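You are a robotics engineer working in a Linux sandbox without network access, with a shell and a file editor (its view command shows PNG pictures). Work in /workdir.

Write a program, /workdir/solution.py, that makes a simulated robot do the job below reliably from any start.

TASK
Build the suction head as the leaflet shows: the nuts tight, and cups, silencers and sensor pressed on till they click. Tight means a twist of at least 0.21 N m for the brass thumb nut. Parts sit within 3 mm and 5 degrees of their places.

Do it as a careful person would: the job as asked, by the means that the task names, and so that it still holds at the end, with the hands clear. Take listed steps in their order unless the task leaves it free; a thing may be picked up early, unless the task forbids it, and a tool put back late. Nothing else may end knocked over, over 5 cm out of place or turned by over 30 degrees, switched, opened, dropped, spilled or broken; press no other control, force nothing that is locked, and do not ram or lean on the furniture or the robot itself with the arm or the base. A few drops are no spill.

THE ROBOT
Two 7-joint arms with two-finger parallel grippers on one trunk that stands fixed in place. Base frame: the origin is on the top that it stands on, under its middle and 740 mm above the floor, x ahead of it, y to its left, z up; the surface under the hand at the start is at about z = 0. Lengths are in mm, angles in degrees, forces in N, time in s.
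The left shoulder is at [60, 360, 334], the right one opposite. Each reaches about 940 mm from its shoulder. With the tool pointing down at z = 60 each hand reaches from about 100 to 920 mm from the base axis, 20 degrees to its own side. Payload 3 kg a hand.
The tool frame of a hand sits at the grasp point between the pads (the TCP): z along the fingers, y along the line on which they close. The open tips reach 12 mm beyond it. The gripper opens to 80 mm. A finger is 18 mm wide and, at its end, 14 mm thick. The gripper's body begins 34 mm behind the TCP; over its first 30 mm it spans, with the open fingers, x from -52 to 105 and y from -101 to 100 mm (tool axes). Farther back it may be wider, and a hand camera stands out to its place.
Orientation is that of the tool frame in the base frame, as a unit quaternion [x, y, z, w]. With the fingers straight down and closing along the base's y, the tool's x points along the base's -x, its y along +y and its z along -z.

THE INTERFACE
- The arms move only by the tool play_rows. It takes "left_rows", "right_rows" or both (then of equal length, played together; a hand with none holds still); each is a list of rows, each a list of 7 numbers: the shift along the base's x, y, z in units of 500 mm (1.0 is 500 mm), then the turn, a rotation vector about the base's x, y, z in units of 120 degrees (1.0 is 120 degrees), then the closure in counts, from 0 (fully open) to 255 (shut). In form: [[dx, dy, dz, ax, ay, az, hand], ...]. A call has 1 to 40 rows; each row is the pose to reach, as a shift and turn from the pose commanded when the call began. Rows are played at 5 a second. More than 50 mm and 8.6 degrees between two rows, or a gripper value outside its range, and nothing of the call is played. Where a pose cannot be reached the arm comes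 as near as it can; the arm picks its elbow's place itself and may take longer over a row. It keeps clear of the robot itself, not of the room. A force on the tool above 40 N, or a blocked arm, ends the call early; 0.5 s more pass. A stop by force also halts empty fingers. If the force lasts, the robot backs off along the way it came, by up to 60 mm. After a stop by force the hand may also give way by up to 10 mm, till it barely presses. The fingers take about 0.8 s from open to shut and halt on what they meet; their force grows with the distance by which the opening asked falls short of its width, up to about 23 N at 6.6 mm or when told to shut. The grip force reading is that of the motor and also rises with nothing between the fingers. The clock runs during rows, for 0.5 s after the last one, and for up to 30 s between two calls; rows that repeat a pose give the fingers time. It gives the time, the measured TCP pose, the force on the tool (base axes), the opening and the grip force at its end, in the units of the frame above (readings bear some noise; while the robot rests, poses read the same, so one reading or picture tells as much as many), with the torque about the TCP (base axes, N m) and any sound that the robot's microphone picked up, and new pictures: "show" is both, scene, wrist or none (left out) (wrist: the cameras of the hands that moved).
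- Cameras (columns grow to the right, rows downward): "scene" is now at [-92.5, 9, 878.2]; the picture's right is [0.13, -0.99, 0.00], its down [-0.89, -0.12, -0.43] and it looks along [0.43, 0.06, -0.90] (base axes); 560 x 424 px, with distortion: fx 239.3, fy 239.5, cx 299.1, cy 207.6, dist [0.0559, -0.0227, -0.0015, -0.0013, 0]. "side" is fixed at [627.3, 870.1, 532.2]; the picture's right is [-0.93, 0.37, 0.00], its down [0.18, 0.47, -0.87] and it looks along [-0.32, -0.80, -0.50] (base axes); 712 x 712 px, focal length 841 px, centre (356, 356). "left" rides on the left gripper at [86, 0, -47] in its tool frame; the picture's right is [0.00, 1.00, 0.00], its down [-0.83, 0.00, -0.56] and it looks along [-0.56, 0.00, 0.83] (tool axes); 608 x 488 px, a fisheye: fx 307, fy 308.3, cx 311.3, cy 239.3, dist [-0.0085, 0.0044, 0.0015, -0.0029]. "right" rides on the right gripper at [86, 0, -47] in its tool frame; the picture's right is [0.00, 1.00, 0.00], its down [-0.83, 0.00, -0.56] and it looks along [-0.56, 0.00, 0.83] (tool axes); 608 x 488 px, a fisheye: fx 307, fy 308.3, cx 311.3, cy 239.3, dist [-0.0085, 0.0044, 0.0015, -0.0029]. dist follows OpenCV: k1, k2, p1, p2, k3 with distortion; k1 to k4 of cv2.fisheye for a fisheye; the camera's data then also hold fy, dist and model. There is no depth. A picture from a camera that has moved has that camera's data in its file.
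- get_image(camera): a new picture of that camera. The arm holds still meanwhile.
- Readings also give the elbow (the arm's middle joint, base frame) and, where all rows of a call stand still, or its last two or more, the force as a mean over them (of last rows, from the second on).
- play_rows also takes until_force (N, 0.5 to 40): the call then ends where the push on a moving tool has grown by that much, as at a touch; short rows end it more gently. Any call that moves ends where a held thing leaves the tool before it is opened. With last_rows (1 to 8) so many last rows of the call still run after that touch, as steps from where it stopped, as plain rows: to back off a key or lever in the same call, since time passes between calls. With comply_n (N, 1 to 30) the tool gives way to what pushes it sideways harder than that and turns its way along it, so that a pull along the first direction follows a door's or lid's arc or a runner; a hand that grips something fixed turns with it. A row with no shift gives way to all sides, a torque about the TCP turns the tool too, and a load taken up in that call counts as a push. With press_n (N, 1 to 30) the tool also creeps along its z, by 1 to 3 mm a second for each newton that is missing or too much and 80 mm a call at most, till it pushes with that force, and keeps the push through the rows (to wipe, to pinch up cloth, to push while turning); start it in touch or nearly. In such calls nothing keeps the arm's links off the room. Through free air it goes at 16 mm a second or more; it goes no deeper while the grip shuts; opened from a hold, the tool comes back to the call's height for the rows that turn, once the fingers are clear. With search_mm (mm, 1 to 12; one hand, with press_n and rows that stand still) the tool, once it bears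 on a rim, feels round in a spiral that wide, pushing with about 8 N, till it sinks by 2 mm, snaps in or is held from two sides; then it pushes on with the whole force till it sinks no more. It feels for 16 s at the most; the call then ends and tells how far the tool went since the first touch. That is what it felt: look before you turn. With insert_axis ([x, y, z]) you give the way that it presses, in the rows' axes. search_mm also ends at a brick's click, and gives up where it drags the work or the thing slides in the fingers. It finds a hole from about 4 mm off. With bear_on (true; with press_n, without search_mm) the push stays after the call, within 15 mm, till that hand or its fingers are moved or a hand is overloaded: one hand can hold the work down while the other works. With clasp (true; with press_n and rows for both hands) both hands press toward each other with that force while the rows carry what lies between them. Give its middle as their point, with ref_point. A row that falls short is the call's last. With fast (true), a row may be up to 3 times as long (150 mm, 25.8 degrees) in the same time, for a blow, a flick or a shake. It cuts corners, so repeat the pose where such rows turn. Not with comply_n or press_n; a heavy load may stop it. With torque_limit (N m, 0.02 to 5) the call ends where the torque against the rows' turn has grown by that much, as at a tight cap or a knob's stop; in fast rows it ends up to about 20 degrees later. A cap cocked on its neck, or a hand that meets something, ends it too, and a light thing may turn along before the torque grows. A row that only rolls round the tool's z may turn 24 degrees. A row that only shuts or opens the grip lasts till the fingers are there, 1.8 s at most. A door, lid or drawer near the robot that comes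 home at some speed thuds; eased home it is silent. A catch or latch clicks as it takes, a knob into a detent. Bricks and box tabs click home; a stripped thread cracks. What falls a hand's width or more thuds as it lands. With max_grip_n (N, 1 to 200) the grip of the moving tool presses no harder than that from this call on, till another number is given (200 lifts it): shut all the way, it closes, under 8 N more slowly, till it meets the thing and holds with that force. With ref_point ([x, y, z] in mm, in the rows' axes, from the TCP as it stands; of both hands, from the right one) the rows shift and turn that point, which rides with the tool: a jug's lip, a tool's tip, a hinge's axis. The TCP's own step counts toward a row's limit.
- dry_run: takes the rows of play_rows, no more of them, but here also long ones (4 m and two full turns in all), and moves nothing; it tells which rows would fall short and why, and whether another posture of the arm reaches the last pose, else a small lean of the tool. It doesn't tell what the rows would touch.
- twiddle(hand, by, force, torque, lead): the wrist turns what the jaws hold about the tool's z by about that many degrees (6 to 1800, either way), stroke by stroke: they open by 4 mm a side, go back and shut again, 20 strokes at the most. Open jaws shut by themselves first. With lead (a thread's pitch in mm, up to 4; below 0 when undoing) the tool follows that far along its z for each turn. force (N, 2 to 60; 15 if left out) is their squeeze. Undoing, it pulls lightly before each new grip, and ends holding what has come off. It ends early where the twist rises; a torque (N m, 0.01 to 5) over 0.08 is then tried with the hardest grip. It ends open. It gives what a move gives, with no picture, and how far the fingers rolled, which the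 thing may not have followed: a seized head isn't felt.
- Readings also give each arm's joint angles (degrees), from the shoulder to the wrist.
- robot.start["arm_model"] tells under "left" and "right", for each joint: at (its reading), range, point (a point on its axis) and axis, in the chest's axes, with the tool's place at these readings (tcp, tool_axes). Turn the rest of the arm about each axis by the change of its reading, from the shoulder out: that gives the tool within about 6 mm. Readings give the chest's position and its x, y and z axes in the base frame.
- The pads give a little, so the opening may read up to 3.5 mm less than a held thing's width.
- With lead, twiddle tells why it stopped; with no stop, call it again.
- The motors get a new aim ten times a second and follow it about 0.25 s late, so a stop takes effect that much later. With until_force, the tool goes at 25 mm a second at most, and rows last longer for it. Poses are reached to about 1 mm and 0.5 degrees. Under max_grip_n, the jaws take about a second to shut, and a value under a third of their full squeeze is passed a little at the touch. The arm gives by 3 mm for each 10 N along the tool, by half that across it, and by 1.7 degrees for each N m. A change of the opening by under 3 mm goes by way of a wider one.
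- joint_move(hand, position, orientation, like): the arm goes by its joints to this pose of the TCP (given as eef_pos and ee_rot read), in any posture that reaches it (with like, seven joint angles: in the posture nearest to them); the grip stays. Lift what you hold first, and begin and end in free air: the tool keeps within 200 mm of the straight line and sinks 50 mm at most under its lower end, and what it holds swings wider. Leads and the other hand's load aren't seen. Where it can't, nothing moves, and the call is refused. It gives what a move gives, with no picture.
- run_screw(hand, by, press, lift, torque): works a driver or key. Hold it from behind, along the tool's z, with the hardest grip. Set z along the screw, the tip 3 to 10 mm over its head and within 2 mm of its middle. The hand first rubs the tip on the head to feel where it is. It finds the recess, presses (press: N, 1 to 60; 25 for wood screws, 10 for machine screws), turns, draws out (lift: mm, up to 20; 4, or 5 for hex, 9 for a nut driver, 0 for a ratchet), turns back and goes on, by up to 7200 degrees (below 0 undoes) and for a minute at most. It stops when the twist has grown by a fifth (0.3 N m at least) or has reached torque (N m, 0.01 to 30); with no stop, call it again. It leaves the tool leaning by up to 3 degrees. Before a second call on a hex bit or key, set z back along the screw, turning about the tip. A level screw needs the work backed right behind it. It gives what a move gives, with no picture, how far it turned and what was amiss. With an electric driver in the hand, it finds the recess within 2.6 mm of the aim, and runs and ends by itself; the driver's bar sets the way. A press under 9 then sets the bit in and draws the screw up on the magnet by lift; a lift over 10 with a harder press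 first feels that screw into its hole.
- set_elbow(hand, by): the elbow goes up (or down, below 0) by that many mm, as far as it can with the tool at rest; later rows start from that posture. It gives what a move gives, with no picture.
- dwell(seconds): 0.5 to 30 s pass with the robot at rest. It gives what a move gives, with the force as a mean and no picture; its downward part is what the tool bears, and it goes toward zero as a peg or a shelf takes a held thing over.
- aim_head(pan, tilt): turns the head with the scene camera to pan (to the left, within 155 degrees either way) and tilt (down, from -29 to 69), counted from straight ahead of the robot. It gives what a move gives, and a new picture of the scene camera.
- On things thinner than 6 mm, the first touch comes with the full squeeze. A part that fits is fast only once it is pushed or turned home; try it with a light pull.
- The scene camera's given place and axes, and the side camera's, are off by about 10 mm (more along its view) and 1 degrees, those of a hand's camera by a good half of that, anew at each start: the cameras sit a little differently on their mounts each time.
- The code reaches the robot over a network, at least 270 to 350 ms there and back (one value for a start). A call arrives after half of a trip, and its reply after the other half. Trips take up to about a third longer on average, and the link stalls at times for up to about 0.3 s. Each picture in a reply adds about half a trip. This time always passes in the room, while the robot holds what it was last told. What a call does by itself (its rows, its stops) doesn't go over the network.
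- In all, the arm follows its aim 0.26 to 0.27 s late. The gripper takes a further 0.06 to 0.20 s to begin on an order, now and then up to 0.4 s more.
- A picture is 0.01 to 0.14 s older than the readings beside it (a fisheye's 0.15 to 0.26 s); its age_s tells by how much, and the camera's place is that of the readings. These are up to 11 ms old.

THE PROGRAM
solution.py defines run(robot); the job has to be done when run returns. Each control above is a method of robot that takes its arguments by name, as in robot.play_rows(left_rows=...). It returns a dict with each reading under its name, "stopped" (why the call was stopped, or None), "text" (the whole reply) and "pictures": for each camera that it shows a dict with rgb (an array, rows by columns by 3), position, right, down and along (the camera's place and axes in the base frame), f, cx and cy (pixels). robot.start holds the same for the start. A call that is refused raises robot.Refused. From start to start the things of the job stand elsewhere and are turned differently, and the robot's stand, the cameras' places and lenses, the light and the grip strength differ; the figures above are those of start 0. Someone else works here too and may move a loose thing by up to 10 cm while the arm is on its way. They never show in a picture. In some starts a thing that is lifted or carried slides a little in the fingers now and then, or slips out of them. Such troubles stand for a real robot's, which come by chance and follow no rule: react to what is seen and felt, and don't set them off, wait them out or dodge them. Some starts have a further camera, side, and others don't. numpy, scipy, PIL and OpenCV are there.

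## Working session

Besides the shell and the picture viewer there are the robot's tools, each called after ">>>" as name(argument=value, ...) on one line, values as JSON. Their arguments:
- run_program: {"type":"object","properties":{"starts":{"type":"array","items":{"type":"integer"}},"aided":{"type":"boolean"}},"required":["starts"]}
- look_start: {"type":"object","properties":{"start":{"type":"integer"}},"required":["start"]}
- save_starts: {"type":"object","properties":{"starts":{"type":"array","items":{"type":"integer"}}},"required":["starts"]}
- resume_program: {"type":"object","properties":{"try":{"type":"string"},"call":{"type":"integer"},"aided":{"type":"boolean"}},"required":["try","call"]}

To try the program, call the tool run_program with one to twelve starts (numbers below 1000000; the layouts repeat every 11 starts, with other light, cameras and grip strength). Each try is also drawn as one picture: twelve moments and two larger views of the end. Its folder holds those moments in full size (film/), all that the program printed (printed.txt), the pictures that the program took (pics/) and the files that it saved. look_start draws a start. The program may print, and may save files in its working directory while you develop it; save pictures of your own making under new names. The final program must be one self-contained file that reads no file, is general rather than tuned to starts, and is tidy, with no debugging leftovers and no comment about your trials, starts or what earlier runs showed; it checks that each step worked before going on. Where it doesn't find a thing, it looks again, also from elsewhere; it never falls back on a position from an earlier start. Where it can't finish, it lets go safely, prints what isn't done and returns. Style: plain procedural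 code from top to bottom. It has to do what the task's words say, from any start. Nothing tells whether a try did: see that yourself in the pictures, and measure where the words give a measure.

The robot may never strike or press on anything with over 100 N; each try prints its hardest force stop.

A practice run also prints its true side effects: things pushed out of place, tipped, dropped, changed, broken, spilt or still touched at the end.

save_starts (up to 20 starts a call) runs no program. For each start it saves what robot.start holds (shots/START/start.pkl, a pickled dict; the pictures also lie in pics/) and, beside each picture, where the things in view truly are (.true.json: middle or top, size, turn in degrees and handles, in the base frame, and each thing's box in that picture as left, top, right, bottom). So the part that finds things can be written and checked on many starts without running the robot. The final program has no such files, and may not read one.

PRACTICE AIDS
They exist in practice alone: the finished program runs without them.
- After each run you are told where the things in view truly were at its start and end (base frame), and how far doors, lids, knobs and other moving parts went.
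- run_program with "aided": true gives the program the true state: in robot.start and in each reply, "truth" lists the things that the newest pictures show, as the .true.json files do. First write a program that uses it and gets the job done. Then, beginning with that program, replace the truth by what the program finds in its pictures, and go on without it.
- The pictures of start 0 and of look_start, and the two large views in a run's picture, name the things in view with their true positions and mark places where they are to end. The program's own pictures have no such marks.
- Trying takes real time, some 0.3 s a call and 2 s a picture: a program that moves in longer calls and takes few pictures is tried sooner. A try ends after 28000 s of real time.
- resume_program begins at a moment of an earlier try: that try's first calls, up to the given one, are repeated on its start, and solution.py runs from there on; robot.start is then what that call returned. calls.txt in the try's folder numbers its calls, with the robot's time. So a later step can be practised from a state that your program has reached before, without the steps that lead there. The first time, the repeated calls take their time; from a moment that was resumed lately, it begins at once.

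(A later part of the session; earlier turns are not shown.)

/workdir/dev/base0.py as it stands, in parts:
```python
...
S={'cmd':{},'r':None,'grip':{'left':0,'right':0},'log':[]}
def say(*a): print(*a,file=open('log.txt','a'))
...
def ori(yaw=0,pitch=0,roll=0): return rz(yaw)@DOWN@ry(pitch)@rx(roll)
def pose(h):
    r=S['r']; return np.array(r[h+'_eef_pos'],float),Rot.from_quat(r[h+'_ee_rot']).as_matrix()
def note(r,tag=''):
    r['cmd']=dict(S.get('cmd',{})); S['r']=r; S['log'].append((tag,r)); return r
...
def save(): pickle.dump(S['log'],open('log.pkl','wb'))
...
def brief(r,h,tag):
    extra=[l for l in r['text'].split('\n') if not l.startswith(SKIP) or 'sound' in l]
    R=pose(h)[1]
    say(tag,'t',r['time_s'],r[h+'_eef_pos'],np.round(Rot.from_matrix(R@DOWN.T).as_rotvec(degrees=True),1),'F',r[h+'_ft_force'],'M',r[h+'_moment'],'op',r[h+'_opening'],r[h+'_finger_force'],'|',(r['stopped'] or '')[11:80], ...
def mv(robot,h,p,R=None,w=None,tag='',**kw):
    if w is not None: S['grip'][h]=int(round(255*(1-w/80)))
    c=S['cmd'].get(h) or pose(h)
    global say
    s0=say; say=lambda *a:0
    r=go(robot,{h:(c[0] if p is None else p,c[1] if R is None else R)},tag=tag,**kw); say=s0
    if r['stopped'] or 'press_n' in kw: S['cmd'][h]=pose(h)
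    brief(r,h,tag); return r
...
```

```bash
cd /workdir; grep -E "^(turn|touch|hover|over|down)" runs/006_start3/log.txt | cut -c1-330; grep -E "^(open|back|shut)" runs/006_start3/log.txt | head -8| cut -c1-250; tail -3 runs/006_start3/log.txt | cut -c1-400
```

```text
over t 119.9 [333.9, -116.9, 168.8] [ 0.  -0.4 89.8] F [-0.1, -0.9, 0.3] M [0.01, 0.0, 0.01] op 26.1 19.7 |  [] []
hover t 122.4 [333.3, -115.3, 100.8] [1.000e-01 1.000e-01 1.298e+02] F [0.2, 0.2, -0.8] M [0.03, 0.02, -0.03] op 26.1 20.0 |  [] [('mb nut', [334.0, -116.0, 86.0], -82.0, 1)]
touch t 125.0 [333.0, -115.9, 92.6] [  0.3   0.3 129.7] F [-0.8, -0.5, -0.5] M [-0.03, 0.04, -0.06] op 26.1 19.6 | row 8 (right hand): the force on the tool changed by as much as was a [] [('mb nut', [333.0, -116.0, 78.0], -79.0, 0)]
turn t 128.0 [333.0, -116.1, 92.3] [-0.4  0.  50.5] F [-5.1, -3.2, 4.6] M [0.0, -0.01, -0.03] op 25.7 20.3 |  [] [('mb nut', [333.0, -116.0, 77.0], -153.0, 0)]
down t 132.8 [333.7, -115.4, 88.2] [-1.000e-01  0.000e+00  1.303e+02] F [0.3, 0.2, -0.9] M [0.03, -0.01, -0.01] op 35.3 0.1 |  [] []
turn t 136.3 [333.9, -114.9, 88.1] [-0.4  0.2 50.3] F [-0.4, -0.9, 1.8] M [0.02, 0.02, 0.0] op 25.6 19.5 |  [] [(' plate', [366.0, -128.0, 89.0], -90.0, 0), ('mb nut', [333.0, -116.0, 77.0], 119.0, 0)]
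turn t 142.7 [333.1, -116.1, 87.9] [-0.4  0.2 50.1] F [-2.0, -2.8, -0.5] M [-0.04, 0.03, -0.08] op 26.7 20.0 |  [] [('mb nut', [333.0, -116.0, 77.0], 37.0, 0)]
turn t 149.0 [333.0, -116.4, 87.7] [-0.4  0.2 50.3] F [-2.5, -1.7, -0.4] M [0.03, -0.01, -0.03] op 27.5 20.0 |  [] [('mb nut', [333.0, -116.0, 76.0], -43.0, 0)]
turn t 155.7 [333.0, -116.0, 87.8] [-0.4  0.2 50.2] F [-2.3, -3.7, 0.8] M [-0.01, 0.04, 0.0] op 27.1 19.8 |  [] [('mb nut', [333.0, -116.0, 76.0], -122.0, 0)]
turn t 162.5 [333.1, -115.8, 87.4] [-0.1  0.1 50.1] F [-2.7, 1.0, 0.2] M [-0.01, 0.02, 0.01] op 25.6 19.7 |  [] [('mb nut', [333.0, -116.0, 76.0], 162.0, 0)]
turn t 168.7 [333.2, -115.6, 87.3] [-0.2  0.  50.3] F [-2.9, 1.1, -0.2] M [-0.01, 0.01, -0.03] op 27.1 20.3 |  [] [('mb nut', [333.0, -116.0, 76.0], 82.0, 0)]
turn t 175.5 [333.0, -115.8, 87.8] [-0.4  0.1 50.2] F [-2.8, -4.1, 1.2] M [0.03, 0.04, 0.0] op 27.4 19.9 |  [] [('mb nut', [333.0, -116.0, 75.0], 2.0, 0)]
turn t 182.9 [332.9, -116.0, 87.2] [-0.1  0.1 50.2] F [-2.9, -2.2, 0.2] M [-0.06, 0.01, 0.0] op 27.1 20.5 |  [] [('mb nut', [333.0, -116.0, 75.0], -77.0, 0)]
turn t 189.2 [332.8, -116.1, 87.6] [-0.1 -0.2 50.3] F [-3.1, -2.1, 0.4] M [0.02, -0.04, -0.03] op 25.7 19.9 |  [] [('mb nut', [333.0, -116.0, 75.0], -152.0, 0)]
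turn t 196.1 [333.3, -115.7, 87.9] [-0.2  0.1 50.4] F [-3.9, 1.4, 1.1] M [0.03, 0.01, -0.03] op 26.7 19.7 |  [] [(' plate', [366.0, -128.0, 89.0], -90.0, 0), ('mb nut', [333.0, -116.0, 74.0], 127.0, 0)]
turn t 202.5 [333.0, -115.7, 87.4] [-0.4  0.2 50.5] F [-3.2, 0.3, 0.5] M [0.04, 0.06, -0.03] op 27.8 19.9 |  [] [('mb nut', [333.0, -116.0, 74.0], 48.0, 0)]
turn t 209.0 [333.3, -115.8, 87.4] [-0.1  0.1 50.3] F [-3.4, -1.9, -0.1] M [-0.02, 0.01, -0.01] op 27.2 19.8 |  [] [(' plate', [366.0, -128.0, 89.0], -90.0, 0), ('mb nut', [333.0, -116.0, 74.0], -32.0, 0)]
turn t 215.5 [332.9, -115.9, 87.3] [-0.2 -0.2 50.2] F [-2.0, -2.8, -0.2] M [0.01, -0.06, 0.01] op 25.7 20.0 |  [] [('mb nut', [333.0, -116.0, 74.0], -108.0, 0)]
turn t 221.7 [333.4, -115.6, 87.8] [-0.5  0.1 50.3] F [-1.2, -2.3, -0.2] M [-0.05, 0.04, 0.05] op 26.1 20.3 |  [] [(' plate', [366.0, -128.0, 89.0], -90.0, 0), ('mb nut', [333.0, -116.0, 73.0], 169.0, 0)]
turn t 228.4 [333.0, -115.9, 87.5] [-0.2  0.1 50.1] F [-2.3, -0.7, -0.5] M [0.0, 0.03, 0.05] op 26.9 20.3 |  [] [('mb nut', [333.0, -116.0, 73.0], 89.0, 0)]
turn t 234.7 [333.0, -116.0, 87.8] [-0.2  0.1 50.1] F [-1.8, -1.5, -0.3] M [-0.09, 0.02, -0.02] op 27.1 19.9 |  [] [('mb nut', [333.0, -116.0, 73.0], 9.0, 0)]
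turn t 241.2 [332.7, -116.1, 87.4] [-0.4  0.  50.3] F [-2.4, -2.9, 0.7] M [0.09, 0.17, -0.06] op 25.2 20.4 |  [] [('mb nut', [333.0, -116.0, 73.0], -62.0, 0)]
turn t 247.4 [333.1, -116.0, 87.2] [-0.1  0.  50.1] F [-1.7, 1.1, -0.2] M [0.01, 0.01, -0.01] op 26.2 20.3 |  [] [('mb nut', [333.0, -116.0, 72.0], -143.0, 0)]
turn t 254.4 [332.7, -116.5, 87.7] [-0.4  0.2 50.4] F [-3.7, -2.8, 2.3] M [0.0, 0.02, -0.03] op 27.1 20.4 |  [] [('mb nut', [333.0, -116.0, 72.0], 137.0, 0)]
turn t 261.2 [333.1, -115.8, 87.7] [-0.2  0.2 50.3] F [-2.7, -1.1, -0.1] M [-0.02, -0.01, -0.06] op 26.9 19.8 |  [] [('mb nut', [333.0, -116.0, 72.0], 58.0, 0)]
turn t 267.5 [333.0, -116.0, 87.9] [-0.4 -0.1 50.2] F [-3.8, -3.1, 2.5] M [0.0, 0.07, 0.0] op 25.3 20.4 |  [] [('mb nut', [333.0, -116.0, 71.0], -18.0, 0)]
turn t 274.3 [333.1, -115.5, 87.7] [-0.6  0.  50.1] F [-2.4, -2.4, 0.2] M [0.0, 0.04, -0.01] op 26.0 19.6 |  [] [('mb nut', [333.0, -116.0, 71.0], -99.0, 0)]
turn t 280.9 [333.4, -115.6, 87.3] [-0.1 -0.1 50.4] F [-2.6, 0.5, 0.3] M [-0.03, 0.01, -0.03] op 27.2 20.2 |  [] [(' plate', [366.0, -128.0, 89.0], -90.0, 0), ('mb nut', [333.0, -116.0, 71.0], -180.0, 0)]
turn t 287.9 [333.0, -116.2, 87.8] [-0.4  0.1 50.1] F [-3.8, -3.1, -0.2] M [-0.05, 0.02, -0.03] op 26.7 19.8 |  [] [('mb nut', [333.0, -116.0, 71.0], 101.0, 0)]
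turn t 294.2 [333.3, -115.7, 88.3] [-0.1  0.  50.2] F [-3.3, 0.0, 1.4] M [0.02, -0.02, -0.04] op 25.4 20.0 |  [] [(' plate', [366.0, -128.0, 89.0], -90.0, 0), ('mb nut', [333.0, -116.0, 70.0], 28.0, 0)]
turn t 300.7 [333.0, -115.9, 88.0] [-0.4 -0.2 50.2] F [0.2, -1.1, 0.5] M [-0.01, -0.03, 0.04] op 26.2 20.5 |  [] [('mb nut', [333.0, -116.0, 70.0], -53.0, 0)]
open t 129.8 [333.0, -116.1, 92.3] [-0.4  0.  50.4] F [-1.1, -0.8, -0.4] M [0.0, -0.02, 0.03] op 35.3 0.1 |  [] []
back t 131.7 [333.7, -115.6, 90.9] [-1.000e-01  0.000e+00  1.305e+02] F [-0.8, 1.0, 0.6] M [0.03, -0.01, 0.0] op 35.3 0.0 |  [] []
shut t 134.4 [333.2, -115.9, 88.2] [-1.000e-01  0.000e+00  1.303e+02] F [-2.0, -2.3, 1.2] M [-0.03, 0.04, 0.01] op 26.6 20.1 |  [] []
open t 137.7 [333.8, -114.8, 88.0] [-0.4  0.  50.3] F [0.1, 0.0, -1.1] M [-0.01, 0.01, 0.02] op 35.5 0.2 |  [] []
back t 139.4 [334.1, -115.1, 88.6] [-1.000e-01 -3.000e-01  1.307e+02] F [-0.4, -0.9, 0.7] M [-0.01, -0.01, 0.01] op 35.5 0.1 |  [] []
shut t 140.8 [333.2, -116.2, 88.1] [  0.    0.  130.4] F [-2.0, -2.8, 0.0] M [-0.02, 0.01, 0.01] op 26.8 20.9 |  [] []
open t 144.1 [334.2, -115.1, 88.8] [-0.6 -0.2 50.1] F [0.4, -0.3, 0.5] M [0.01, 0.01, -0.01] op 34.6 0.0 |  [] []
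back t 145.8 [334.1, -115.8, 88.4] [-1.000e-01 -6.000e-01  1.305e+02] F [0.2, -0.2, -0.7] M [-0.02, -0.01, 0.0] op 34.6 0.0 |  [] []
back t 297.3 [334.2, -115.1, 87.7] [-1.000e-01 -6.000e-01  1.305e+02] F [-0.4, -0.1, 0.0] M [0.01, 0.04, 0.03] op 35.2 0.0 |  [] []
shut t 298.8 [333.1, -116.0, 88.3] [  0.   -0.3 130.1] F [-3.7, -2.3, 2.6] M [-0.02, 0.02, 0.03] op 26.2 19.9 |  [] []
turn t 300.7 [333.0, -115.9, 88.0] [-0.4 -0.2 50.2] F [0.2, -1.1, 0.5] M [-0.01, -0.03, 0.04] op 26.2 20.5 |  [] [('mb nut', [333.0, -116.0, 70.0], -53.0, 0)]
```

```bash
cd /workdir; sed -n '58,84p' runs/005_start3/log.txt | cut -c1-420; sed -n '/^def run/,$p' runs/005_start3/solution.py
```

```text
up t 181.0 [333.8, -114.7, 179.5] [ -1.3  -0.9 -19.5] F [1.0, -0.2, -1.0] M [-0.02, 0.02, -0.01] op 62.9 0.0 | None ['stops so far: 2, the hardest at 56 N']
SENSOR above t 183.7 [422.6, -444.5, 148.3] [0.1 0.6 0.7] F [0.0, 0.2, 0.0] M [-0.01, 0.03, -0.02] op 39.9 0.0 | None ['stops so far: 2, the hardest at 56 N']
pre t 185.3 [423.4, -444.1, 76.3] [-0.1  0.6  0.5] F [0.9, -0.4, 0.0] M [-0.03, 0.0, 0.0] op 39.9 0.0 | None ['stops so far: 2, the hardest at 56 N']
down t 187.1 [423.1, -444.2, 31.6] [-0.1  0.6  0.5] F [0.3, 0.3, 0.5] M [-0.01, -0.03, 0.0] op 39.9 0.1 | None ['stops so far: 2, the hardest at 56 N']
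shut t 189.2 [423.1, -444.3, 31.8] [-0.1  0.6  0.5] F [-0.5, -0.1, -0.1] M [0.04, -0.02, 0.01] op 16.7 20.1 | None ['stops so far: 2, the hardest at 56 N']
lift t 191.6 [423.7, -444.8, 169.0] [-0.1  0.6  0.5] F [-0.4, 0.5, -0.3] M [0.02, 0.01, -0.01] op 16.7 19.9 | None ['stops so far: 2, the hardest at 56 N']
over t 195.2 [279.3, 0.2, 168.7] [-0.1  0.6  0.6] F [0.0, 0.1, -0.8] M [0.0, 0.0, -0.01] op 16.7 19.7 | None ['stops so far: 2, the hardest at 56 N']
hover t 197.2 [280.0, -0.1, 94.7] [-0.1  0.6  0.5] F [-0.4, -0.3, 0.4] M [-0.01, 0.0, 0.0] op 16.7 19.6 | None ['stops so far: 2, the hardest at 56 N']
touch t 200.0 [280.6, 0.2, 75.2] [-0.1  0.7  0.5] F [0.6, -1.0, -0.1] M [0.03, 0.02, -0.01] op 16.7 20.2 | stopped in row 9 (right hand): the force on the tool changed by as much as was asked; the commanded pose now lies on the row's line, as far along as the tool got ['heard: snap', 'stops so far: 2, the hardest at 56 N', "stopped in row 9 (right hand): the force on the tool changed by as much as was asked; the comm
search t 206.5 [280.6, 0.2, 75.2] [0.  0.5 1.3] F [0.6, 0.0, 0.3] M [0.0, 0.0, 0.02] op 16.7 20.7 | stopped in row 10 (right hand): it sank and bears again, or is held from two sides; the commanded pose is now the measured one ['the right tool went since the first touch: [0.0, 0.0, -0.1]', 'stops so far: 2, the hardest at 56 N', 'stopped in row 10 (right hand): it sank and bears again, or is held from two sides; the 
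press t 209.1 [280.6, 0.3, 74.9] [0.1 0.3 1.3] F [-4.8, -8.1, 26.3] M [-0.06, 0.01, 0.02] op 16.9 19.9 | None ['stops so far: 2, the hardest at 56 N']
open t 211.1 [280.8, 0.2, 74.8] [0.  0.6 1.1] F [0.2, 0.6, 0.6] M [0.0, -0.01, -0.03] op 40.1 0.0 | None ['heard: pop', 'stops so far: 2, the hardest at 56 N']
up t 213.0 [278.3, -0.3, 106.7] [0.  0.5 1.1] F [0.4, 0.0, -0.6] M [0.0, 0.01, -0.01] op 40.1 0.1 | None ['stops so far: 2, the hardest at 56 N']
up t 214.4 [277.9, -0.9, 169.6] [0.  0.5 1.1] F [0.2, -0.6, 0.6] M [0.04, -0.04, 0.02] op 40.1 0.0 | None ['stops so far: 2, the hardest at 56 N']
away t 217.6 [399.7, -400.1, 190.5] [0.2 0.6 1.3] F [-0.2, 1.0, -0.6] M [0.03, -0.01, -0.01] op 40.1 0.1 | None ['stops so far: 2, the hardest at 56 N']
CUP above t 219.0 [481.1, 386.2, 151.0] [0.  0.2 0. ] F [0.0, -0.1, -0.8] M [0.0, 0.02, -0.02] op 56.2 0.0 | None ['stops so far: 2, the hardest at 56 N']
pre t 220.7 [482.0, 386.3, 73.1] [0. 0. 0.] F [-0.3, 0.2, -0.6] M [-0.02, -0.03, -0.02] op 56.2 0.1 | None ['stops so far: 2, the hardest at 56 N']
down t 222.5 [481.8, 386.7, 27.5] [0. 0. 0.] F [-0.1, -1.3, 0.8] M [0.01, 0.03, 0.02] op 56.2 0.0 | None ['stops so far: 2, the hardest at 56 N']
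shut t 224.3 [481.8, 386.6, 27.6] [0. 0. 0.] F [0.0, -0.8, -0.8] M [-0.02, -0.01, -0.01] op 37.0 19.6 | None ['stops so far: 2, the hardest at 56 N']
lift t 226.8 [482.7, 388.2, 171.1] [0. 0. 0.] F [-0.4, -0.7, -0.4] M [0.06, 0.0, -0.03] op 37.0 19.6 | None ['stops so far: 2, the hardest at 56 N']
over t 230.3 [397.1, 58.3, 170.8] [  0.1   0.  -45.1] F [0.3, -0.4, -0.2] M [0.02, -0.01, -0.04] op 37.0 19.5 | None ['stops so far: 2, the hardest at 56 N']
hover t 232.4 [397.6, 59.0, 109.0] [  0.1   0.  -45.1] F [0.6, 0.6, -0.3] M [-0.03, -0.01, -0.04] op 37.0 20.6 | None ['stops so far: 2, the hardest at 56 N']
touch t 234.2 [397.9, 58.6, 103.6] [  0.1   0.  -45.1] F [-0.7, -0.7, 0.9] M [-0.01, -0.02, 0.0] op 37.0 19.9 | stopped in row 4 (left hand): the force on the tool changed by as much as was asked; the commanded pose now lies on the row's line, as far along as the tool got ['stops so far: 2, the hardest at 56 N', "stopped in row 4 (left hand): the force on the tool changed by as much as was asked; the commanded pose n
search t 237.3 [396.5, 58.6, 92.4] [  0.5  -0.7 -45. ] F [-1.0, -0.8, 0.6] M [0.01, -0.03, 0.02] op 37.0 20.6 | stopped in row 10 (left hand): it sank and bears again, or is held from two sides; the commanded pose is now the measured one ['the left tool went since the first touch: [-1.3, -0.1, -10.5]', 'heard: snap', 'stops so far: 2, the hardest at 56 N', 'stopped in row 10 (left hand): it sank and bears again, or i
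press t 239.9 [396.6, 58.4, 92.3] [  0.5  -1.2 -45. ] F [-8.9, 7.3, 30.0] M [0.07, -0.1, 0.04] op 37.0 19.4 | None ['stops so far: 2, the hardest at 56 N']
open t 242.5 [396.8, 57.0, 92.3] [  0.4  -0.8 -45. ] F [0.0, 0.9, -0.5] M [0.03, -0.06, 0.01] op 49.8 0.0 | None ['heard: pop', 'stops so far: 2, the hardest at 56 N']
up t 244.4 [396.2, 57.5, 117.4] [  0.4  -0.8 -44.9] F [-0.1, -0.4, -0.8] M [-0.01, 0.01, -0.03] op 49.8 0.0 | None ['stops so far: 2, the hardest at 56 N']
def run(robot):
    note(dict(robot.start),'start')
    try:
        go(robot,{'left':((400,400,200),ori(0)),'right':((400,-400,200),ori(0))},tag='x')
        h='right'
        def put(xy,z0,R,w,press=15):
            mv(robot,h,(*xy,170),R,tag='over'); mv(robot,h,(*xy,z0+5),step=20,hold=2,tag='hover',show='wrist')
            mv(robot,h,(*xy,z0-30),step=3,until_force=5,tag='touch')
            mv(robot,h,None,press_n=press,search_mm=4,hold=9,tag='search',show='wrist')
            mv(robot,h,None,press_n=28,hold=7,tag='press')
            mv(robot,h,None,w=w,hold=1,tag='open'); mv(robot,h,(*xy,z0+25),step=15,tag='up',hold=2,show='wrist'); mv(robot,h,(*xy,180),tag='up')
        pick(robot,h,(495,-329),42,ori(0),40,'CART'); put((453,-30),64+42,ori(0),40)
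        pick(robot,h,(492,-400),25,ori(0),46,'SIL'); put((453,-30),80+25,ori(0),46)
        c=np.array([467,-173,0])+rz(-24)@[30,0,0]
        pick(robot,h,c[:2],55,ori(66),30,'PLATE'); put((365,-158),73+55,ori(0),30)
        pick(robot,h,(214,-90),20,ori(90),48,'NUT')
        xy=(333,-116)
        mv(robot,h,(*xy,170),ori(90),tag='over'); mv(robot,h,(*xy,98),step=20,hold=2,tag='hover',show='wrist')
        mv(robot,h,(*xy,80),step=2,until_force=4,tag='touch')
        mv(robot,h,None,press_n=6,search_mm=3,hold=9,tag='search',show='wrist')
        mv(robot,h,None,ori(60),press_n=5,tag='turn',show='wrist')
        mv(robot,h,None,w=44,hold=1,tag='open',show='wrist')
        mv(robot,h,pose(h)[0]+[0,0,3],ori(90),tag='up')
        tw(robot,h,by=360,lead=2,torque=0.25)
        mv(robot,h,None,tag='see',show='wrist')
        tw(robot,h,by=360,lead=2,torque=0.25)
        mv(robot,h,None,tag='see',show='wrist')
        mv(robot,h,(*xy,180),tag='up')
        pick(robot,h,(422.5,-445),33,ori(0),40,'SENSOR'); put((279,0),58+33,ori(0),40)
        mv(robot,h,(400,-400,200),tag='away')
        h='left'
        pick(robot,h,(482,387),26,ori(0),56,'CUP'); put((397,58),77+26,ori(-45),50)
    finally: save()
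```

```bash
cd /workdir; sed -n '1,/^def run/p' solution.py | sed '$d' > dev/base0.py; cp dev/base0.py solution.py; cat >> solution.py <<'EOF'
def cnt(w): return int(round(255*(1-w/80)))
def nutfin(robot):
    h='right'; S['grip'][h]=255; xy=(333,-116)
    for i in range(5):
        mv(robot,h,None,w=35,tag='open')
        mv(robot,h,None,ori(130),turn=20,tag='back')
        mv(robot,h,None,w=0,tag='shut')
        r=mv(robot,h,None,ori(50),turn=8,tag='turn',torque_limit=0.25,show='wrist')
        if r['stopped']: break
    brief(note(robot.dwell(seconds=1)),h,'dwell')
    for lim in (0.3,0.4,0.6,None):
        mv(robot,h,None,w=35,tag='open')
        mv(robot,h,None,ori(98),turn=20,tag='back')
        mv(robot,h,(*xy,82),tag='down')
        mv(robot,h,None,w=0,tag='shut')
        kw={'torque_limit':lim} if lim else {'hold':3}
        r=mv(robot,h,None,ori(68),turn=3,tag='turn %s'%lim,show='wrist',**kw)
        say(r['text'])
        brief(note(robot.dwell(seconds=1)),h,'dwell')
    mv(robot,h,None,w=35,tag='open')
    mv(robot,h,(*xy,88),tag='up')
    mv(robot,h,None,ori(50),turn=20,tag='back')
    # undo in multi-stroke calls
    for nshut,nopen in ((1,1),(1,1)):
        rows=[]
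        for k in range(4):
            rows+=[[0,0,0,0,0,0,255]]*nshut
            rows+=[[0,0,0,0,0,20*i/120,255] for i in (1,2,3,4)]
            rows+=[[0,0,0,0,0,80/120,cnt(35)]]*nopen
            rows+=[[0,0,0,0,0,20*i/120,cnt(35)] for i in (3,2,1,0)]
        t=time.time()
        r=note(robot.play_rows(right_rows=rows,show='wrist',torque_limit=0.8)); brief(r,h,'multi real %.1f'%(time.time()-t))
def pulls(robot,h,w):
    for f in (3,6,10,15,25):
        p=pose(h)[0]
        r=mv(robot,h,p+[0,0,12],step=1,until_force=f,tag='pull %d'%f)
        if 'pop' in r['text'] or not r['stopped']: break
def snap(robot,h,xy,z,w):
    S['grip'][h]=255
    for off in ((2,1.5),(-1,-1),(0,0)):
        q=np.add(xy,off)
        mv(robot,h,(*q,z),tag='off %s'%(off,),hold=1)
        mv(robot,h,(*q,z-30),step=3,until_force=5,tag='touch')
        mv(robot,h,None,press_n=15,search_mm=4,hold=9,tag='search',show='wrist')
        mv(robot,h,None,w=w,hold=1,tag='open',show='wrist')
        mv(robot,h,None,w=0,hold=1,tag='shut')
        pulls(robot,h,w)
        p=pose(h)[0]
        mv(robot,h,(*p[:2],z),step=3,tag='out',show='wrist')
    mv(robot,h,(*xy,z),tag='off',hold=1)
    mv(robot,h,None,press_n=15,search_mm=4,hold=9,tag='search from air',show='wrist')
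    mv(robot,h,None,press_n=25,hold=7,tag='press')
    mv(robot,h,None,w=w,hold=1,tag='open',show='wrist')
    mv(robot,h,None,w=0,hold=1,tag='shut')
    pulls(robot,h,w)
def run(robot):
    note(dict(robot.start),'start'); t=robot.start['time_s']
    try:
        if t>290: nutfin(robot)
        elif t>230: snap(robot,'left',(397,58),109,50)
        else: snap(robot,'right',(279,0),95,40)
    finally: save()
EOF
```

```text
(no output)
```

>>> resume_program(try="006_start3", call=109, aided=true)

```text
start 3: the program ran to its end; ended at 301 s after 28 calls; force stops 4, the hardest at 40 N; side effects: none; picture: runs/007_start3/film.png
truly, at the start (base frame, mm): slotted side plate middle [172.0, 25.0, 31.0], turned -3.0 degrees; slotted side plate middle [467.0, -173.0, 31.0], turned -24.0 degrees; ejector cartridge middle [251.0, -232.0, 21.0], turned 3.0 degrees; ejector cartridge middle [495.0, -329.0, 21.0], turned 132.0 degrees; suction cup middle [217.0, 250.0, 17.0], turned 30.0 degrees; suction cup middle [413.0, 219.0, 17.0], turned 139.0 degrees; suction cup middle [476.0, 140.0, 17.0], turned 50.0 degrees; suction cup middle [482.0, 387.0, 17.0], turned -34.0 degrees; suction cup middle [91.0, 224.0, 17.0], turned -178.0 degrees; suction cup middle [306.0, 233.0, 17.0], turned -24.0 degrees; brass thumb nut middle [527.0, 320.0, 8.0], turned -108.0 degrees; brass thumb nut middle [163.0, 440.0, 8.0], turned -12.0 degrees; brass thumb nut middle [214.0, -90.0, 8.0], turned -123.0 degrees; brass thumb nut middle [134.0, -206.0, 8.0], turned 102.0 degrees; silencer middle [254.0, -171.0, 17.0], turned -43.0 degrees; silencer middle [492.0, -400.0, 17.0], turned -90.0 degrees
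truly, at the end (base frame, mm): slotted side plate middle [172.0, 25.0, 31.0], turned -3.0 degrees; slotted side plate middle [366.0, -128.0, 89.0], turned -90.0 degrees; ejector cartridge middle [251.0, -232.0, 21.0], turned 3.0 degrees; suction cup middle [217.0, 250.0, 17.0], turned 30.0 degrees; suction cup middle [413.0, 219.0, 17.0], turned 139.0 degrees; suction cup middle [476.0, 140.0, 17.0], turned 50.0 degrees; suction cup middle [482.0, 387.0, 17.0], turned -34.0 degrees; suction cup middle [91.0, 224.0, 17.0], turned -178.0 degrees; suction cup middle [306.0, 233.0, 17.0], turned -24.0 degrees; brass thumb nut middle [527.0, 320.0, 8.0], turned -108.0 degrees; brass thumb nut middle [163.0, 440.0, 8.0], turned -12.0 degrees; brass thumb nut middle [333.0, -116.0, 73.0], turned 103.0 degrees; brass thumb nut middle [134.0, -206.0, 8.0], turned 102.0 degrees; silencer middle [254.0, -171.0, 17.0], turned -43.0 degrees; silencer middle [453.0, -30.0, 81.0], turned -90.0 degrees; carton sensor middle [422.0, -441.0, 23.0], turned 167.0 degrees
```

>>> resume_program(try="005_start3", call=78, aided=true)

```text
start 3: the program ran to its end; ended at 308 s after 35 calls; force stops 1, the hardest at 56 N; side effects: head cup4 is still touched; picture: runs/008_start3/film.png
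truly, at the start (base frame, mm): slotted side plate middle [172.0, 25.0, 31.0], turned -3.0 degrees; slotted side plate middle [467.0, -173.0, 31.0], turned -24.0 degrees; ejector cartridge middle [251.0, -232.0, 21.0], turned 3.0 degrees; ejector cartridge middle [495.0, -329.0, 21.0], turned 132.0 degrees; suction cup middle [217.0, 250.0, 17.0], turned 30.0 degrees; suction cup middle [413.0, 219.0, 17.0], turned 139.0 degrees; suction cup middle [476.0, 140.0, 17.0], turned 50.0 degrees; suction cup middle [482.0, 387.0, 17.0], turned -34.0 degrees; suction cup middle [91.0, 224.0, 17.0], turned -178.0 degrees; suction cup middle [306.0, 233.0, 17.0], turned -24.0 degrees; brass thumb nut middle [527.0, 320.0, 8.0], turned -108.0 degrees; brass thumb nut middle [163.0, 440.0, 8.0], turned -12.0 degrees; brass thumb nut middle [214.0, -90.0, 8.0], turned -123.0 degrees; brass thumb nut middle [134.0, -206.0, 8.0], turned 102.0 degrees; silencer middle [254.0, -171.0, 17.0], turned -43.0 degrees; silencer middle [492.0, -400.0, 17.0], turned -90.0 degrees
truly, at the end (base frame, mm): slotted side plate middle [172.0, 25.0, 31.0], turned -3.0 degrees; slotted side plate middle [366.0, -128.0, 89.0], turned -89.0 degrees; ejector cartridge middle [251.0, -232.0, 21.0], turned 3.0 degrees; suction cup middle [217.0, 250.0, 17.0], turned 30.0 degrees; suction cup middle [413.0, 219.0, 17.0], turned 139.0 degrees; suction cup middle [476.0, 140.0, 17.0], turned 50.0 degrees; suction cup middle [397.0, 58.0, 93.0], turned -80.0 degrees; suction cup middle [91.0, 224.0, 17.0], turned -178.0 degrees; suction cup middle [306.0, 233.0, 17.0], turned -24.0 degrees; brass thumb nut middle [527.0, 320.0, 8.0], turned -108.0 degrees; brass thumb nut middle [333.0, -116.0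, 76.0], turned 80.0 degrees; brass thumb nut middle [134.0, -206.0, 8.0], turned 102.0 degrees; silencer middle [254.0, -171.0, 17.0], turned -43.0 degrees; silencer middle [453.0, -30.0, 81.0], turned -90.0 degrees; carton sensor middle [279.0, 0.0, 66.0], turned 166.0 degrees; drilled block middle [335.0, -315.0, 7.0], turned -90.0 degrees
```

>>> resume_program(try="005_start3", call=64, aided=true)

```text
start 3: the program ran to its end; ended at 269 s after 35 calls; force stops 1, the hardest at 56 N; side effects: head sensor is still touched; picture: runs/009_start3/film.png
truly, at the start (base frame, mm): slotted side plate middle [172.0, 25.0, 31.0], turned -3.0 degrees; slotted side plate middle [467.0, -173.0, 31.0], turned -24.0 degrees; ejector cartridge middle [251.0, -232.0, 21.0], turned 3.0 degrees; ejector cartridge middle [495.0, -329.0, 21.0], turned 132.0 degrees; suction cup middle [217.0, 250.0, 17.0], turned 30.0 degrees; suction cup middle [413.0, 219.0, 17.0], turned 139.0 degrees; suction cup middle [476.0, 140.0, 17.0], turned 50.0 degrees; suction cup middle [482.0, 387.0, 17.0], turned -34.0 degrees; suction cup middle [91.0, 224.0, 17.0], turned -178.0 degrees; suction cup middle [306.0, 233.0, 17.0], turned -24.0 degrees; brass thumb nut middle [527.0, 320.0, 8.0], turned -108.0 degrees; brass thumb nut middle [163.0, 440.0, 8.0], turned -12.0 degrees; brass thumb nut middle [214.0, -90.0, 8.0], turned -123.0 degrees; brass thumb nut middle [134.0, -206.0, 8.0], turned 102.0 degrees; silencer middle [254.0, -171.0, 17.0], turned -43.0 degrees; silencer middle [492.0, -400.0, 17.0], turned -90.0 degrees
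truly, at the end (base frame, mm): slotted side plate middle [172.0, 25.0, 31.0], turned -3.0 degrees; slotted side plate middle [366.0, -128.0, 89.0], turned -89.0 degrees; ejector cartridge middle [251.0, -232.0, 21.0], turned 3.0 degrees; suction cup middle [217.0, 250.0, 17.0], turned 30.0 degrees; suction cup middle [413.0, 219.0, 17.0], turned 139.0 degrees; suction cup middle [476.0, 140.0, 17.0], turned 50.0 degrees; suction cup middle [482.0, 387.0, 17.0], turned -34.0 degrees; suction cup middle [91.0, 224.0, 17.0], turned -178.0 degrees; suction cup middle [306.0, 233.0, 17.0], turned -24.0 degrees; brass thumb nut middle [527.0, 320.0, 8.0], turned -108.0 degrees; brass thumb nut middle [163.0, 440.0, 8.0], turned -12.0 degrees; brass thumb nut middle [333.0, -116.0, 76.0], turned 80.0 degrees; brass thumb nut middle [134.0, -206.0, 8.0], turned 102.0 degrees; silencer middle [254.0, -171.0, 17.0], turned -43.0 degrees; silencer middle [453.0, -30.0, 81.0], turned -90.0 degrees; carton sensor middle [278.0, 0.0, 78.0], turned 166.0 degrees
```

```bash
cd /workdir; cat > dev/sl.sh <<'EOF'
#!/bin/bash
sed -E "s/the force on the tool changed by as much as was a?/FORCE/; s/ \((left|right) hand\)//; s/it sank and bears again, or is held from two.*s[id]* \[/SANK [/; s/the (left|right) tool went since the first touch/went/; s/ +/ /g; s/\[\] \[\]//; s/\[ ?-?[0-9.e+-]+ +-?[0-9.e+-]+ +(-?[0-9.e+-]+) ?\] F/yaw \1 F/" "$@"
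EOF
chmod +x dev/sl.sh; grep -E "^(turn|dwell|multi|shut|stopped|heard)" runs/007_start3/log.txt | dev/sl.sh | cut -c1-260
```

```text
shut t 240.8 [287.6, -10.1, 70.4] yaw 129.8 F [0.4, 0.3, -0.1] M [0.03, -0.02, -0.03] op 0.2 15.7 | 
shut t 257.9 [276.9, 1.0, 70.4] yaw 1.305e+02 F [-0.2, 0.4, -0.1] M [0.05, 0.03, -0.02] op 0.0 15.4 | 
shut t 277.1 [278.0, 0.8, 70.5] yaw 1.311e+02 F [0.4, 0.1, 0.7] M [-0.02, -0.01, -0.04] op 0.0 15.8 | 
shut t 296.0 [278.8, 1.0, 70.3] yaw 1.312e+02 F [-0.5, 0.8, 0.0] M [0.01, -0.02, 0.06] op 0.0 15.9 | 
```

```bash
cd /workdir; for r in 008 009; do grep -vE "^(off|out)" runs/${r}_start3/log.txt | dev/sl.sh | sed -E 's/M \[[^]]*\] //; s/yaw [^ ]* //' | cut -c1-220; echo; done
```

```text
touch t 236.1 [398.9, 58.8, 104.4] F [0.2, 0.2, -0.5] op 36.7 19.8 | row 3: FORCEs 
search t 240.3 [396.4, 58.3, 92.4] F [-0.7, -0.6, 0.1] op 36.7 20.2 | row 10: it sank and bears again, or is held from two side ['went: [-2.6, -0.3, -11.8]', 'heard: snap'] [('on cup', [397.0, 58.0, 82.0], -80.0, 0)]
open t 241.9 [396.3, 58.3, 92.3] F [0.1, 0.7, -0.7] op 49.8 0.1 | [] [('on cup', [397.0, 58.0, 82.0], -80.0, 0)]
shut t 244.0 [396.4, 58.3, 92.5] F [-0.8, 0.1, 0.1] op 37.1 20.1 | 
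pull 3 t 245.4 [396.4, 58.3, 92.5] F [0.2, -0.1, -0.2] op 37.1 19.7 | row 3: FORCEs 
pull 6 t 246.9 [396.4, 58.3, 92.5] F [0.5, 0.4, -0.4] op 37.1 19.6 | row 3: FORCEs 
pull 10 t 250.2 [396.4, 58.6, 103.9] F [0.0, 0.4, -0.6] op 37.1 20.0 | ['heard: pop'] []
touch t 254.5 [396.3, 57.7, 103.2] F [-0.2, -0.3, 0.4] op 37.1 19.9 | row 4: FORCEs 
search t 257.4 [396.6, 58.5, 92.6] F [0.5, -1.6, -0.7] op 37.1 19.2 | row 10: it sank and bears again, or is held from two side ['went: [-0.4, 1.3, -10.1]', 'heard: snap'] [('on cup', [397.0, 58.0, 82.0], -80.0, 0)]
open t 259.0 [396.6, 58.5, 92.6] F [-0.3, 0.5, 1.1] op 49.8 0.0 | [] [('on cup', [397.0, 58.0, 82.0], -80.0, 0)]
shut t 261.2 [396.6, 58.5, 92.6] F [-0.3, 0.2, 0.0] op 37.0 20.1 | 
pull 3 t 262.5 [396.6, 58.5, 92.6] F [-0.9, -0.6, -1.1] op 37.0 19.9 | row 2: FORCEs 
pull 6 t 264.1 [396.6, 58.5, 92.7] F [0.0, -0.3, -0.5] op 37.0 19.8 | row 4: FORCEs 
pull 10 t 267.3 [396.6, 58.3, 104.7] F [0.5, -1.0, 0.5] op 37.0 19.7 | ['heard: pop'] []
touch t 272.4 [396.5, 58.4, 92.6] F [1.1, -0.9, -3.1] op 37.0 19.4 | row 7: FORCEs ['heard: snap'] []
search t 279.9 [396.6, 58.3, 92.5] F [-0.4, -0.1, 0.1] op 36.9 19.6 | row 10: it sank and bears again, or is held from two side ['went: [0.0, 0.0, -0.1]'] [('on cup', [397.0, 58.0, 82.0], -80.0, 0)]
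open t 281.7 [396.6, 58.3, 92.4] F [-0.6, 0.1, 0.3] op 49.8 0.1 | [] [('on cup', [397.0, 58.0, 82.0], -80.0, 0)]
shut t 283.3 [396.6, 58.3, 92.5] F [0.0, 0.5, 0.6] op 36.7 20.2 | 
pull 3 t 284.8 [396.6, 58.3, 92.5] F [-1.0, -0.3, 0.1] op 36.7 19.8 | row 3: FORCEs 
pull 6 t 286.3 [396.6, 58.3, 92.5] F [-0.1, 0.1, 0.8] op 36.7 19.6 | row 3: FORCEs 
pull 10 t 289.6 [396.5, 58.1, 104.8] F [-0.2, -0.4, 0.1] op 36.7 19.8 | ['heard: pop'] []
search from air t 295.6 [396.7, 58.3, 92.3] F [0.0, 1.1, 0.3] op 36.7 20.4 | row 10: it sank and bears again, or is held from two side ['went: [-1.2, 0.7, -10.6]', 'heard: snap'] [('on cup', [397.0, 58.0, 82.0], -80.0, 0
press t 298.2 [396.8, 58.2, 92.2] F [-8.0, 7.5, 23.3] op 36.7 19.9 | 
open t 300.2 [396.8, 58.2, 92.1] F [0.1, -0.3, 0.1] op 49.7 0.1 | [] [('on cup', [397.0, 58.0, 82.0], -80.0, 0)]
shut t 302.0 [396.8, 58.2, 92.2] F [0.5, 0.0, 0.6] op 36.7 19.7 | 
pull 3 t 303.2 [396.8, 58.2, 92.2] F [0.4, -0.2, -0.2] op 36.7 20.0 | row 2: FORCEs 
pull 6 t 304.8 [396.8, 58.2, 92.2] F [-0.3, 0.1, -0.5] op 36.7 19.6 | row 3: FORCEs 
pull 10 t 308.0 [397.3, 58.2, 104.1] F [-0.3, -0.9, -0.3] op 36.7 20.1 | ['heard: pop'] []

touch t 200.3 [281.4, 1.5, 89.9] F [-0.3, 0.6, 1.1] op 16.6 19.9 | row 4: FORCE 
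search t 203.5 [280.7, 0.1, 75.0] F [0.5, -0.1, 0.7] op 17.1 19.7 | row 10: SANK ['went: [-0.7, -1.3, -13.8]', 'heard: snap'] [('sensor', [279.0, 0.0, 66.0], 165.0, 0)]
open t 205.2 [280.7, 0.1, 74.9] F [-0.1, -0.7, -0.4] op 39.8 0.2 | [] [('sensor', [279.0, 0.0, 66.0], 165.0, 0)]
shut t 207.0 [280.7, 0.1, 75.0] F [0.9, 0.4, 0.8] op 17.2 19.7 | 
pull 3 t 208.5 [280.7, 0.1, 75.0] F [0.0, -0.4, -0.3] op 17.2 19.6 | row 3: FORCE 
pull 6 t 210.1 [280.7, 0.1, 75.0] F [-0.7, -0.2, 0.7] op 17.2 20.6 | row 4: FORCE 
pull 10 t 213.4 [280.9, 0.1, 86.9] F [0.1, -0.4, -0.3] op 16.8 20.4 | ['heard: pop'] []
touch t 217.8 [278.3, -0.8, 89.7] F [-0.5, -0.2, -0.5] op 16.8 20.1 | row 4: FORCE 
search t 222.5 [280.8, 0.1, 75.0] F [-0.2, 0.5, 0.7] op 16.8 20.1 | row 10: SANK ['went: [2.3, 0.6, -14.8]', 'heard: snap'] [('sensor', [279.0, 0.0, 66.0], 166.0, 0)]
open t 224.4 [280.7, 0.1, 75.0] F [0.2, 0.3, 0.1] op 39.8 0.0 | [] [('sensor', [279.0, 0.0, 66.0], 166.0, 0)]
shut t 226.2 [280.8, 0.1, 75.0] F [0.0, 1.4, 0.3] op 17.1 20.1 | 
pull 3 t 227.5 [280.8, 0.1, 75.0] F [-0.1, -0.2, 0.7] op 17.1 19.9 | row 2: FORCE 
pull 6 t 229.0 [280.8, 0.1, 75.0] F [-0.4, -0.4, 0.1] op 17.1 20.1 | row 3: FORCE 
pull 10 t 232.3 [281.0, 0.1, 86.4] F [0.6, 0.6, -0.2] op 16.9 20.0 | ['heard: pop'] []
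touch t 236.8 [279.1, 0.4, 89.1] F [1.0, 0.5, 0.1] op 16.9 20.0 | row 4: FORCE 
search t 240.2 [280.8, -0.1, 74.7] F [0.5, 0.7, 1.5] op 17.1 20.1 | row 10: SANK ['went: [1.0, -0.8, -13.6]', 'heard: snap'] [('sensor', [279.0, 0.0, 66.0], 166.0, 0)]
open t 242.0 [280.8, -0.1, 74.6] F [0.1, -0.1, 0.1] op 39.9 0.1 | [] [('sensor', [279.0, 0.0, 66.0], 166.0, 0)]
shut t 243.6 [280.8, -0.1, 74.7] F [0.0, 0.0, -0.6] op 16.9 20.4 | 
pull 3 t 244.9 [280.8, -0.1, 74.7] F [-0.1, 0.7, -0.2] op 16.9 20.2 | row 2: FORCE 
pull 6 t 246.4 [280.8, -0.1, 74.7] F [-0.3, 0.8, -0.2] op 16.9 19.7 | row 4: FORCE 
pull 10 t 249.7 [280.5, 0.0, 87.1] F [-0.3, 0.4, -0.4] op 16.8 19.6 | ['heard: pop'] []
search from air t 256.4 [280.8, -0.0, 74.8] F [0.2, 0.6, 0.6] op 16.8 20.1 | row 10: SANK ['went: [0.7, -0.1, -0.8]', 'heard: snap'] [('sensor', [279.0, 0.0, 66.0], 166.0, 0)]
press t 259.0 [280.8, 0.1, 74.8] F [-4.3, -7.5, 24.0] op 16.8 19.6 | 
open t 261.1 [280.7, 0.1, 74.8] F [0.2, -0.3, 0.2] op 39.6 0.1 | ['heard: pop'] [('sensor', [279.0, 0.0, 66.0], 166.0, 0)]
shut t 262.9 [280.8, -0.0, 74.8] F [0.4, -0.1, -0.2] op 17.1 19.9 | ['heard: snap'] []
pull 3 t 264.1 [280.8, -0.0, 74.8] F [-0.3, -0.8, 0.7] op 17.1 20.1 | row 2: FORCE 
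pull 6 t 265.6 [280.8, -0.0, 74.8] F [-0.1, 0.0, 0.0] op 17.1 19.9 | row 3: FORCE 
pull 10 t 268.9 [280.1, -0.3, 86.9] F [0.0, 0.0, -0.1] op 17.1 19.9 | ['heard: pop'] []
```

```bash
cd /workdir; tail -2 runs/006_start3/calls.txt
```

```text
153 298.8 s play_rows
154 300.7 s play_rows
```

>>> resume_program(try="006_start3", call=154, aided=true)

```text
start 3: the program ran to its end; ended at 380 s after 34 calls; force stops 0; side effects: none; picture: runs/010_start3/film.png
truly, at the start (base frame, mm): slotted side plate middle [172.0, 25.0, 31.0], turned -3.0 degrees; slotted side plate middle [467.0, -173.0, 31.0], turned -24.0 degrees; ejector cartridge middle [251.0, -232.0, 21.0], turned 3.0 degrees; ejector cartridge middle [495.0, -329.0, 21.0], turned 132.0 degrees; suction cup middle [217.0, 250.0, 17.0], turned 30.0 degrees; suction cup middle [413.0, 219.0, 17.0], turned 139.0 degrees; suction cup middle [476.0, 140.0, 17.0], turned 50.0 degrees; suction cup middle [482.0, 387.0, 17.0], turned -34.0 degrees; suction cup middle [91.0, 224.0, 17.0], turned -178.0 degrees; suction cup middle [306.0, 233.0, 17.0], turned -24.0 degrees; brass thumb nut middle [527.0, 320.0, 8.0], turned -108.0 degrees; brass thumb nut middle [163.0, 440.0, 8.0], turned -12.0 degrees; brass thumb nut middle [214.0, -90.0, 8.0], turned -123.0 degrees; brass thumb nut middle [134.0, -206.0, 8.0], turned 102.0 degrees; silencer middle [254.0, -171.0, 17.0], turned -43.0 degrees; silencer middle [492.0, -400.0, 17.0], turned -90.0 degrees
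truly, at the end (base frame, mm): slotted side plate middle [172.0, 25.0, 31.0], turned -3.0 degrees; slotted side plate middle [366.0, -129.0, 89.0], turned -90.0 degrees; ejector cartridge middle [251.0, -232.0, 21.0], turned 3.0 degrees; suction cup middle [217.0, 250.0, 17.0], turned 30.0 degrees; suction cup middle [413.0, 219.0, 17.0], turned 139.0 degrees; suction cup middle [476.0, 140.0, 17.0], turned 50.0 degrees; suction cup middle [482.0, 387.0, 17.0], turned -34.0 degrees; suction cup middle [91.0, 224.0, 17.0], turned -178.0 degrees; suction cup middle [306.0, 233.0, 17.0], turned -24.0 degrees; brass thumb nut middle [527.0, 320.0, 8.0], turned -108.0 degrees; brass thumb nut middle [163.0, 440.0, 8.0], turned -12.0 degrees; brass thumb nut middle [333.0, -116.0, 72.0], turned 169.0 degrees; brass thumb nut middle [134.0, -206.0, 8.0], turned 102.0 degrees; silencer middle [254.0, -171.0, 17.0], turned -43.0 degrees; silencer middle [453.0, -30.0, 81.0], turned -90.0 degrees; carton sensor middle [422.0, -441.0, 23.0], turned 167.0 degrees
```

```bash
cd /workdir; grep -E "^(turn|dwell|multi|shut|stopped|heard)" runs/010_start3/log.txt | dev/sl.sh | cut -c1-260
```

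```text
shut t 305.1 [333.1, -116.0, 87.7] yaw 129.8 F [-1.8, -2.5, 0.0] M [-0.01, 0.01, 0.02] op 26.9 19.8 | 
turn t 308.4 [333.9, -114.3, 87.8] yaw 60.6 F [-0.4, -0.1, 0.3] M [0.06, 0.06, 0.16] op 25.2 19.6 | row 10: the torque grew by the amount asked; the command [] [(' plate', [366.0, -128.0, 89.0], -90.0, 0), ('mb nut', [333.0, -116.0, 70.0], -96.0, 0)]
dwell t 310.6 [333.9, -114.3, 87.8] yaw 60.5 F [0.0, 0.7, 0.8] M [-0.04, -0.05, 0.06] op 25.1 20.0 | 
shut t 316.0 [333.0, -116.5, 82.8] yaw 97.5 F [2.1, -0.2, 0.0] M [0.02, -0.01, -0.01] op 26.7 19.7 | 
turn 0.3 t 319.1 [333.1, -115.7, 82.7] yaw 74.9 F [0.0, -0.4, 0.5] M [0.0, -0.02, -0.02] op 27.1 20.1 | row 10: the torque grew by the amount asked; the command [] [('mb nut', [333.0, -116.0, 70.0], -97.0, 0)]
stopped in row 10: the torque grew by the amount asked; the commanded pose is now the measured one
dwell t 321.2 [333.1, -115.7, 82.6] yaw 75. F [-0.4, 1.9, 1.0] M [0.0, 0.05, -0.1] op 27.1 20.2 | 
shut t 326.0 [333.0, -116.7, 81.5] yaw 98.3 F [1.9, 0.9, -0.2] M [-0.04, -0.04, 0.13] op 26.5 19.9 | 
turn 0.4 t 329.3 [333.2, -115.8, 81.3] yaw 74.5 F [-0.1, 1.4, 0.4] M [0.02, 0.06, -0.06] op 27.0 19.6 | row 10: the torque grew by the amount asked; the command [] [('mb nut', [333.0, -116.0, 70.0], -97.0, 0)]
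stopped in row 10: the torque grew by the amount asked; the commanded pose is now the measured one
dwell t 331.3 [333.2, -115.9, 81.3] yaw 74.6 F [1.0, 0.6, 0.4] M [-0.02, -0.11, 0.04] op 27.0 20.0 | 
shut t 336.2 [333.1, -115.7, 82.1] yaw 98.3 F [-1.4, -0.3, 0.3] M [0.02, 0.06, 0.04] op 26.6 20.3 | 
turn 0.6 t 339.0 [333.1, -115.0, 82.2] yaw 74.5 F [0.5, 0.6, 1.1] M [0.04, 0.09, -0.11] op 26.8 19.8 | row 10: the torque grew by the amount asked; the command [] [('mb nut', [333.0, -116.0, 70.0], -97.0, 0)]
stopped in row 10: the torque grew by the amount asked; the commanded pose is now the measured one
dwell t 341.0 [333.1, -115.0, 82.2] yaw 74.6 F [0.9, 2.4, 0.5] M [0.04, -0.01, -0.09] op 26.8 20.6 | 
shut t 346.0 [333.0, -116.9, 81.6] yaw 98.1 F [-0.2, 0.1, 1.1] M [0.0, 0.0, 0.02] op 26.4 20.7 | 
turn None t 349.4 [333.9, -113.2, 81.7] yaw 71.5 F [4.3, 10.0, -0.2] M [-0.77, 0.5, 1.87] op 26.7 20.2 | [] [('mb nut', [333.0, -116.0, 70.0], -96.0, 0)]
dwell t 351.4 [334.1, -112.5, 82.0] yaw 70.9 F [1.9, 11.3, -0.7] M [-1.11, -0.78, 1.23] op 26.5 19.9 | 
multi real 16.8 t 367.7 [333.1, -117.0, 88.0] yaw 49.5 F [0.1, -0.2, 0.3] M [0.02, -0.01, 0.05] op 35.0 0.1 | [] [('mb nut', [333.0, -116.0, 71.0], -139.0, 0)]
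multi real 17.0 t 380.1 [332.6, -116.6, 88.0] yaw 49.7 F [0.3, -0.1, 0.3] M [0.02, -0.01, -0.02] op 35.0 0.1 | [] [('mb nut', [333.0, -116.0, 72.0], 169.0, 0)]
```

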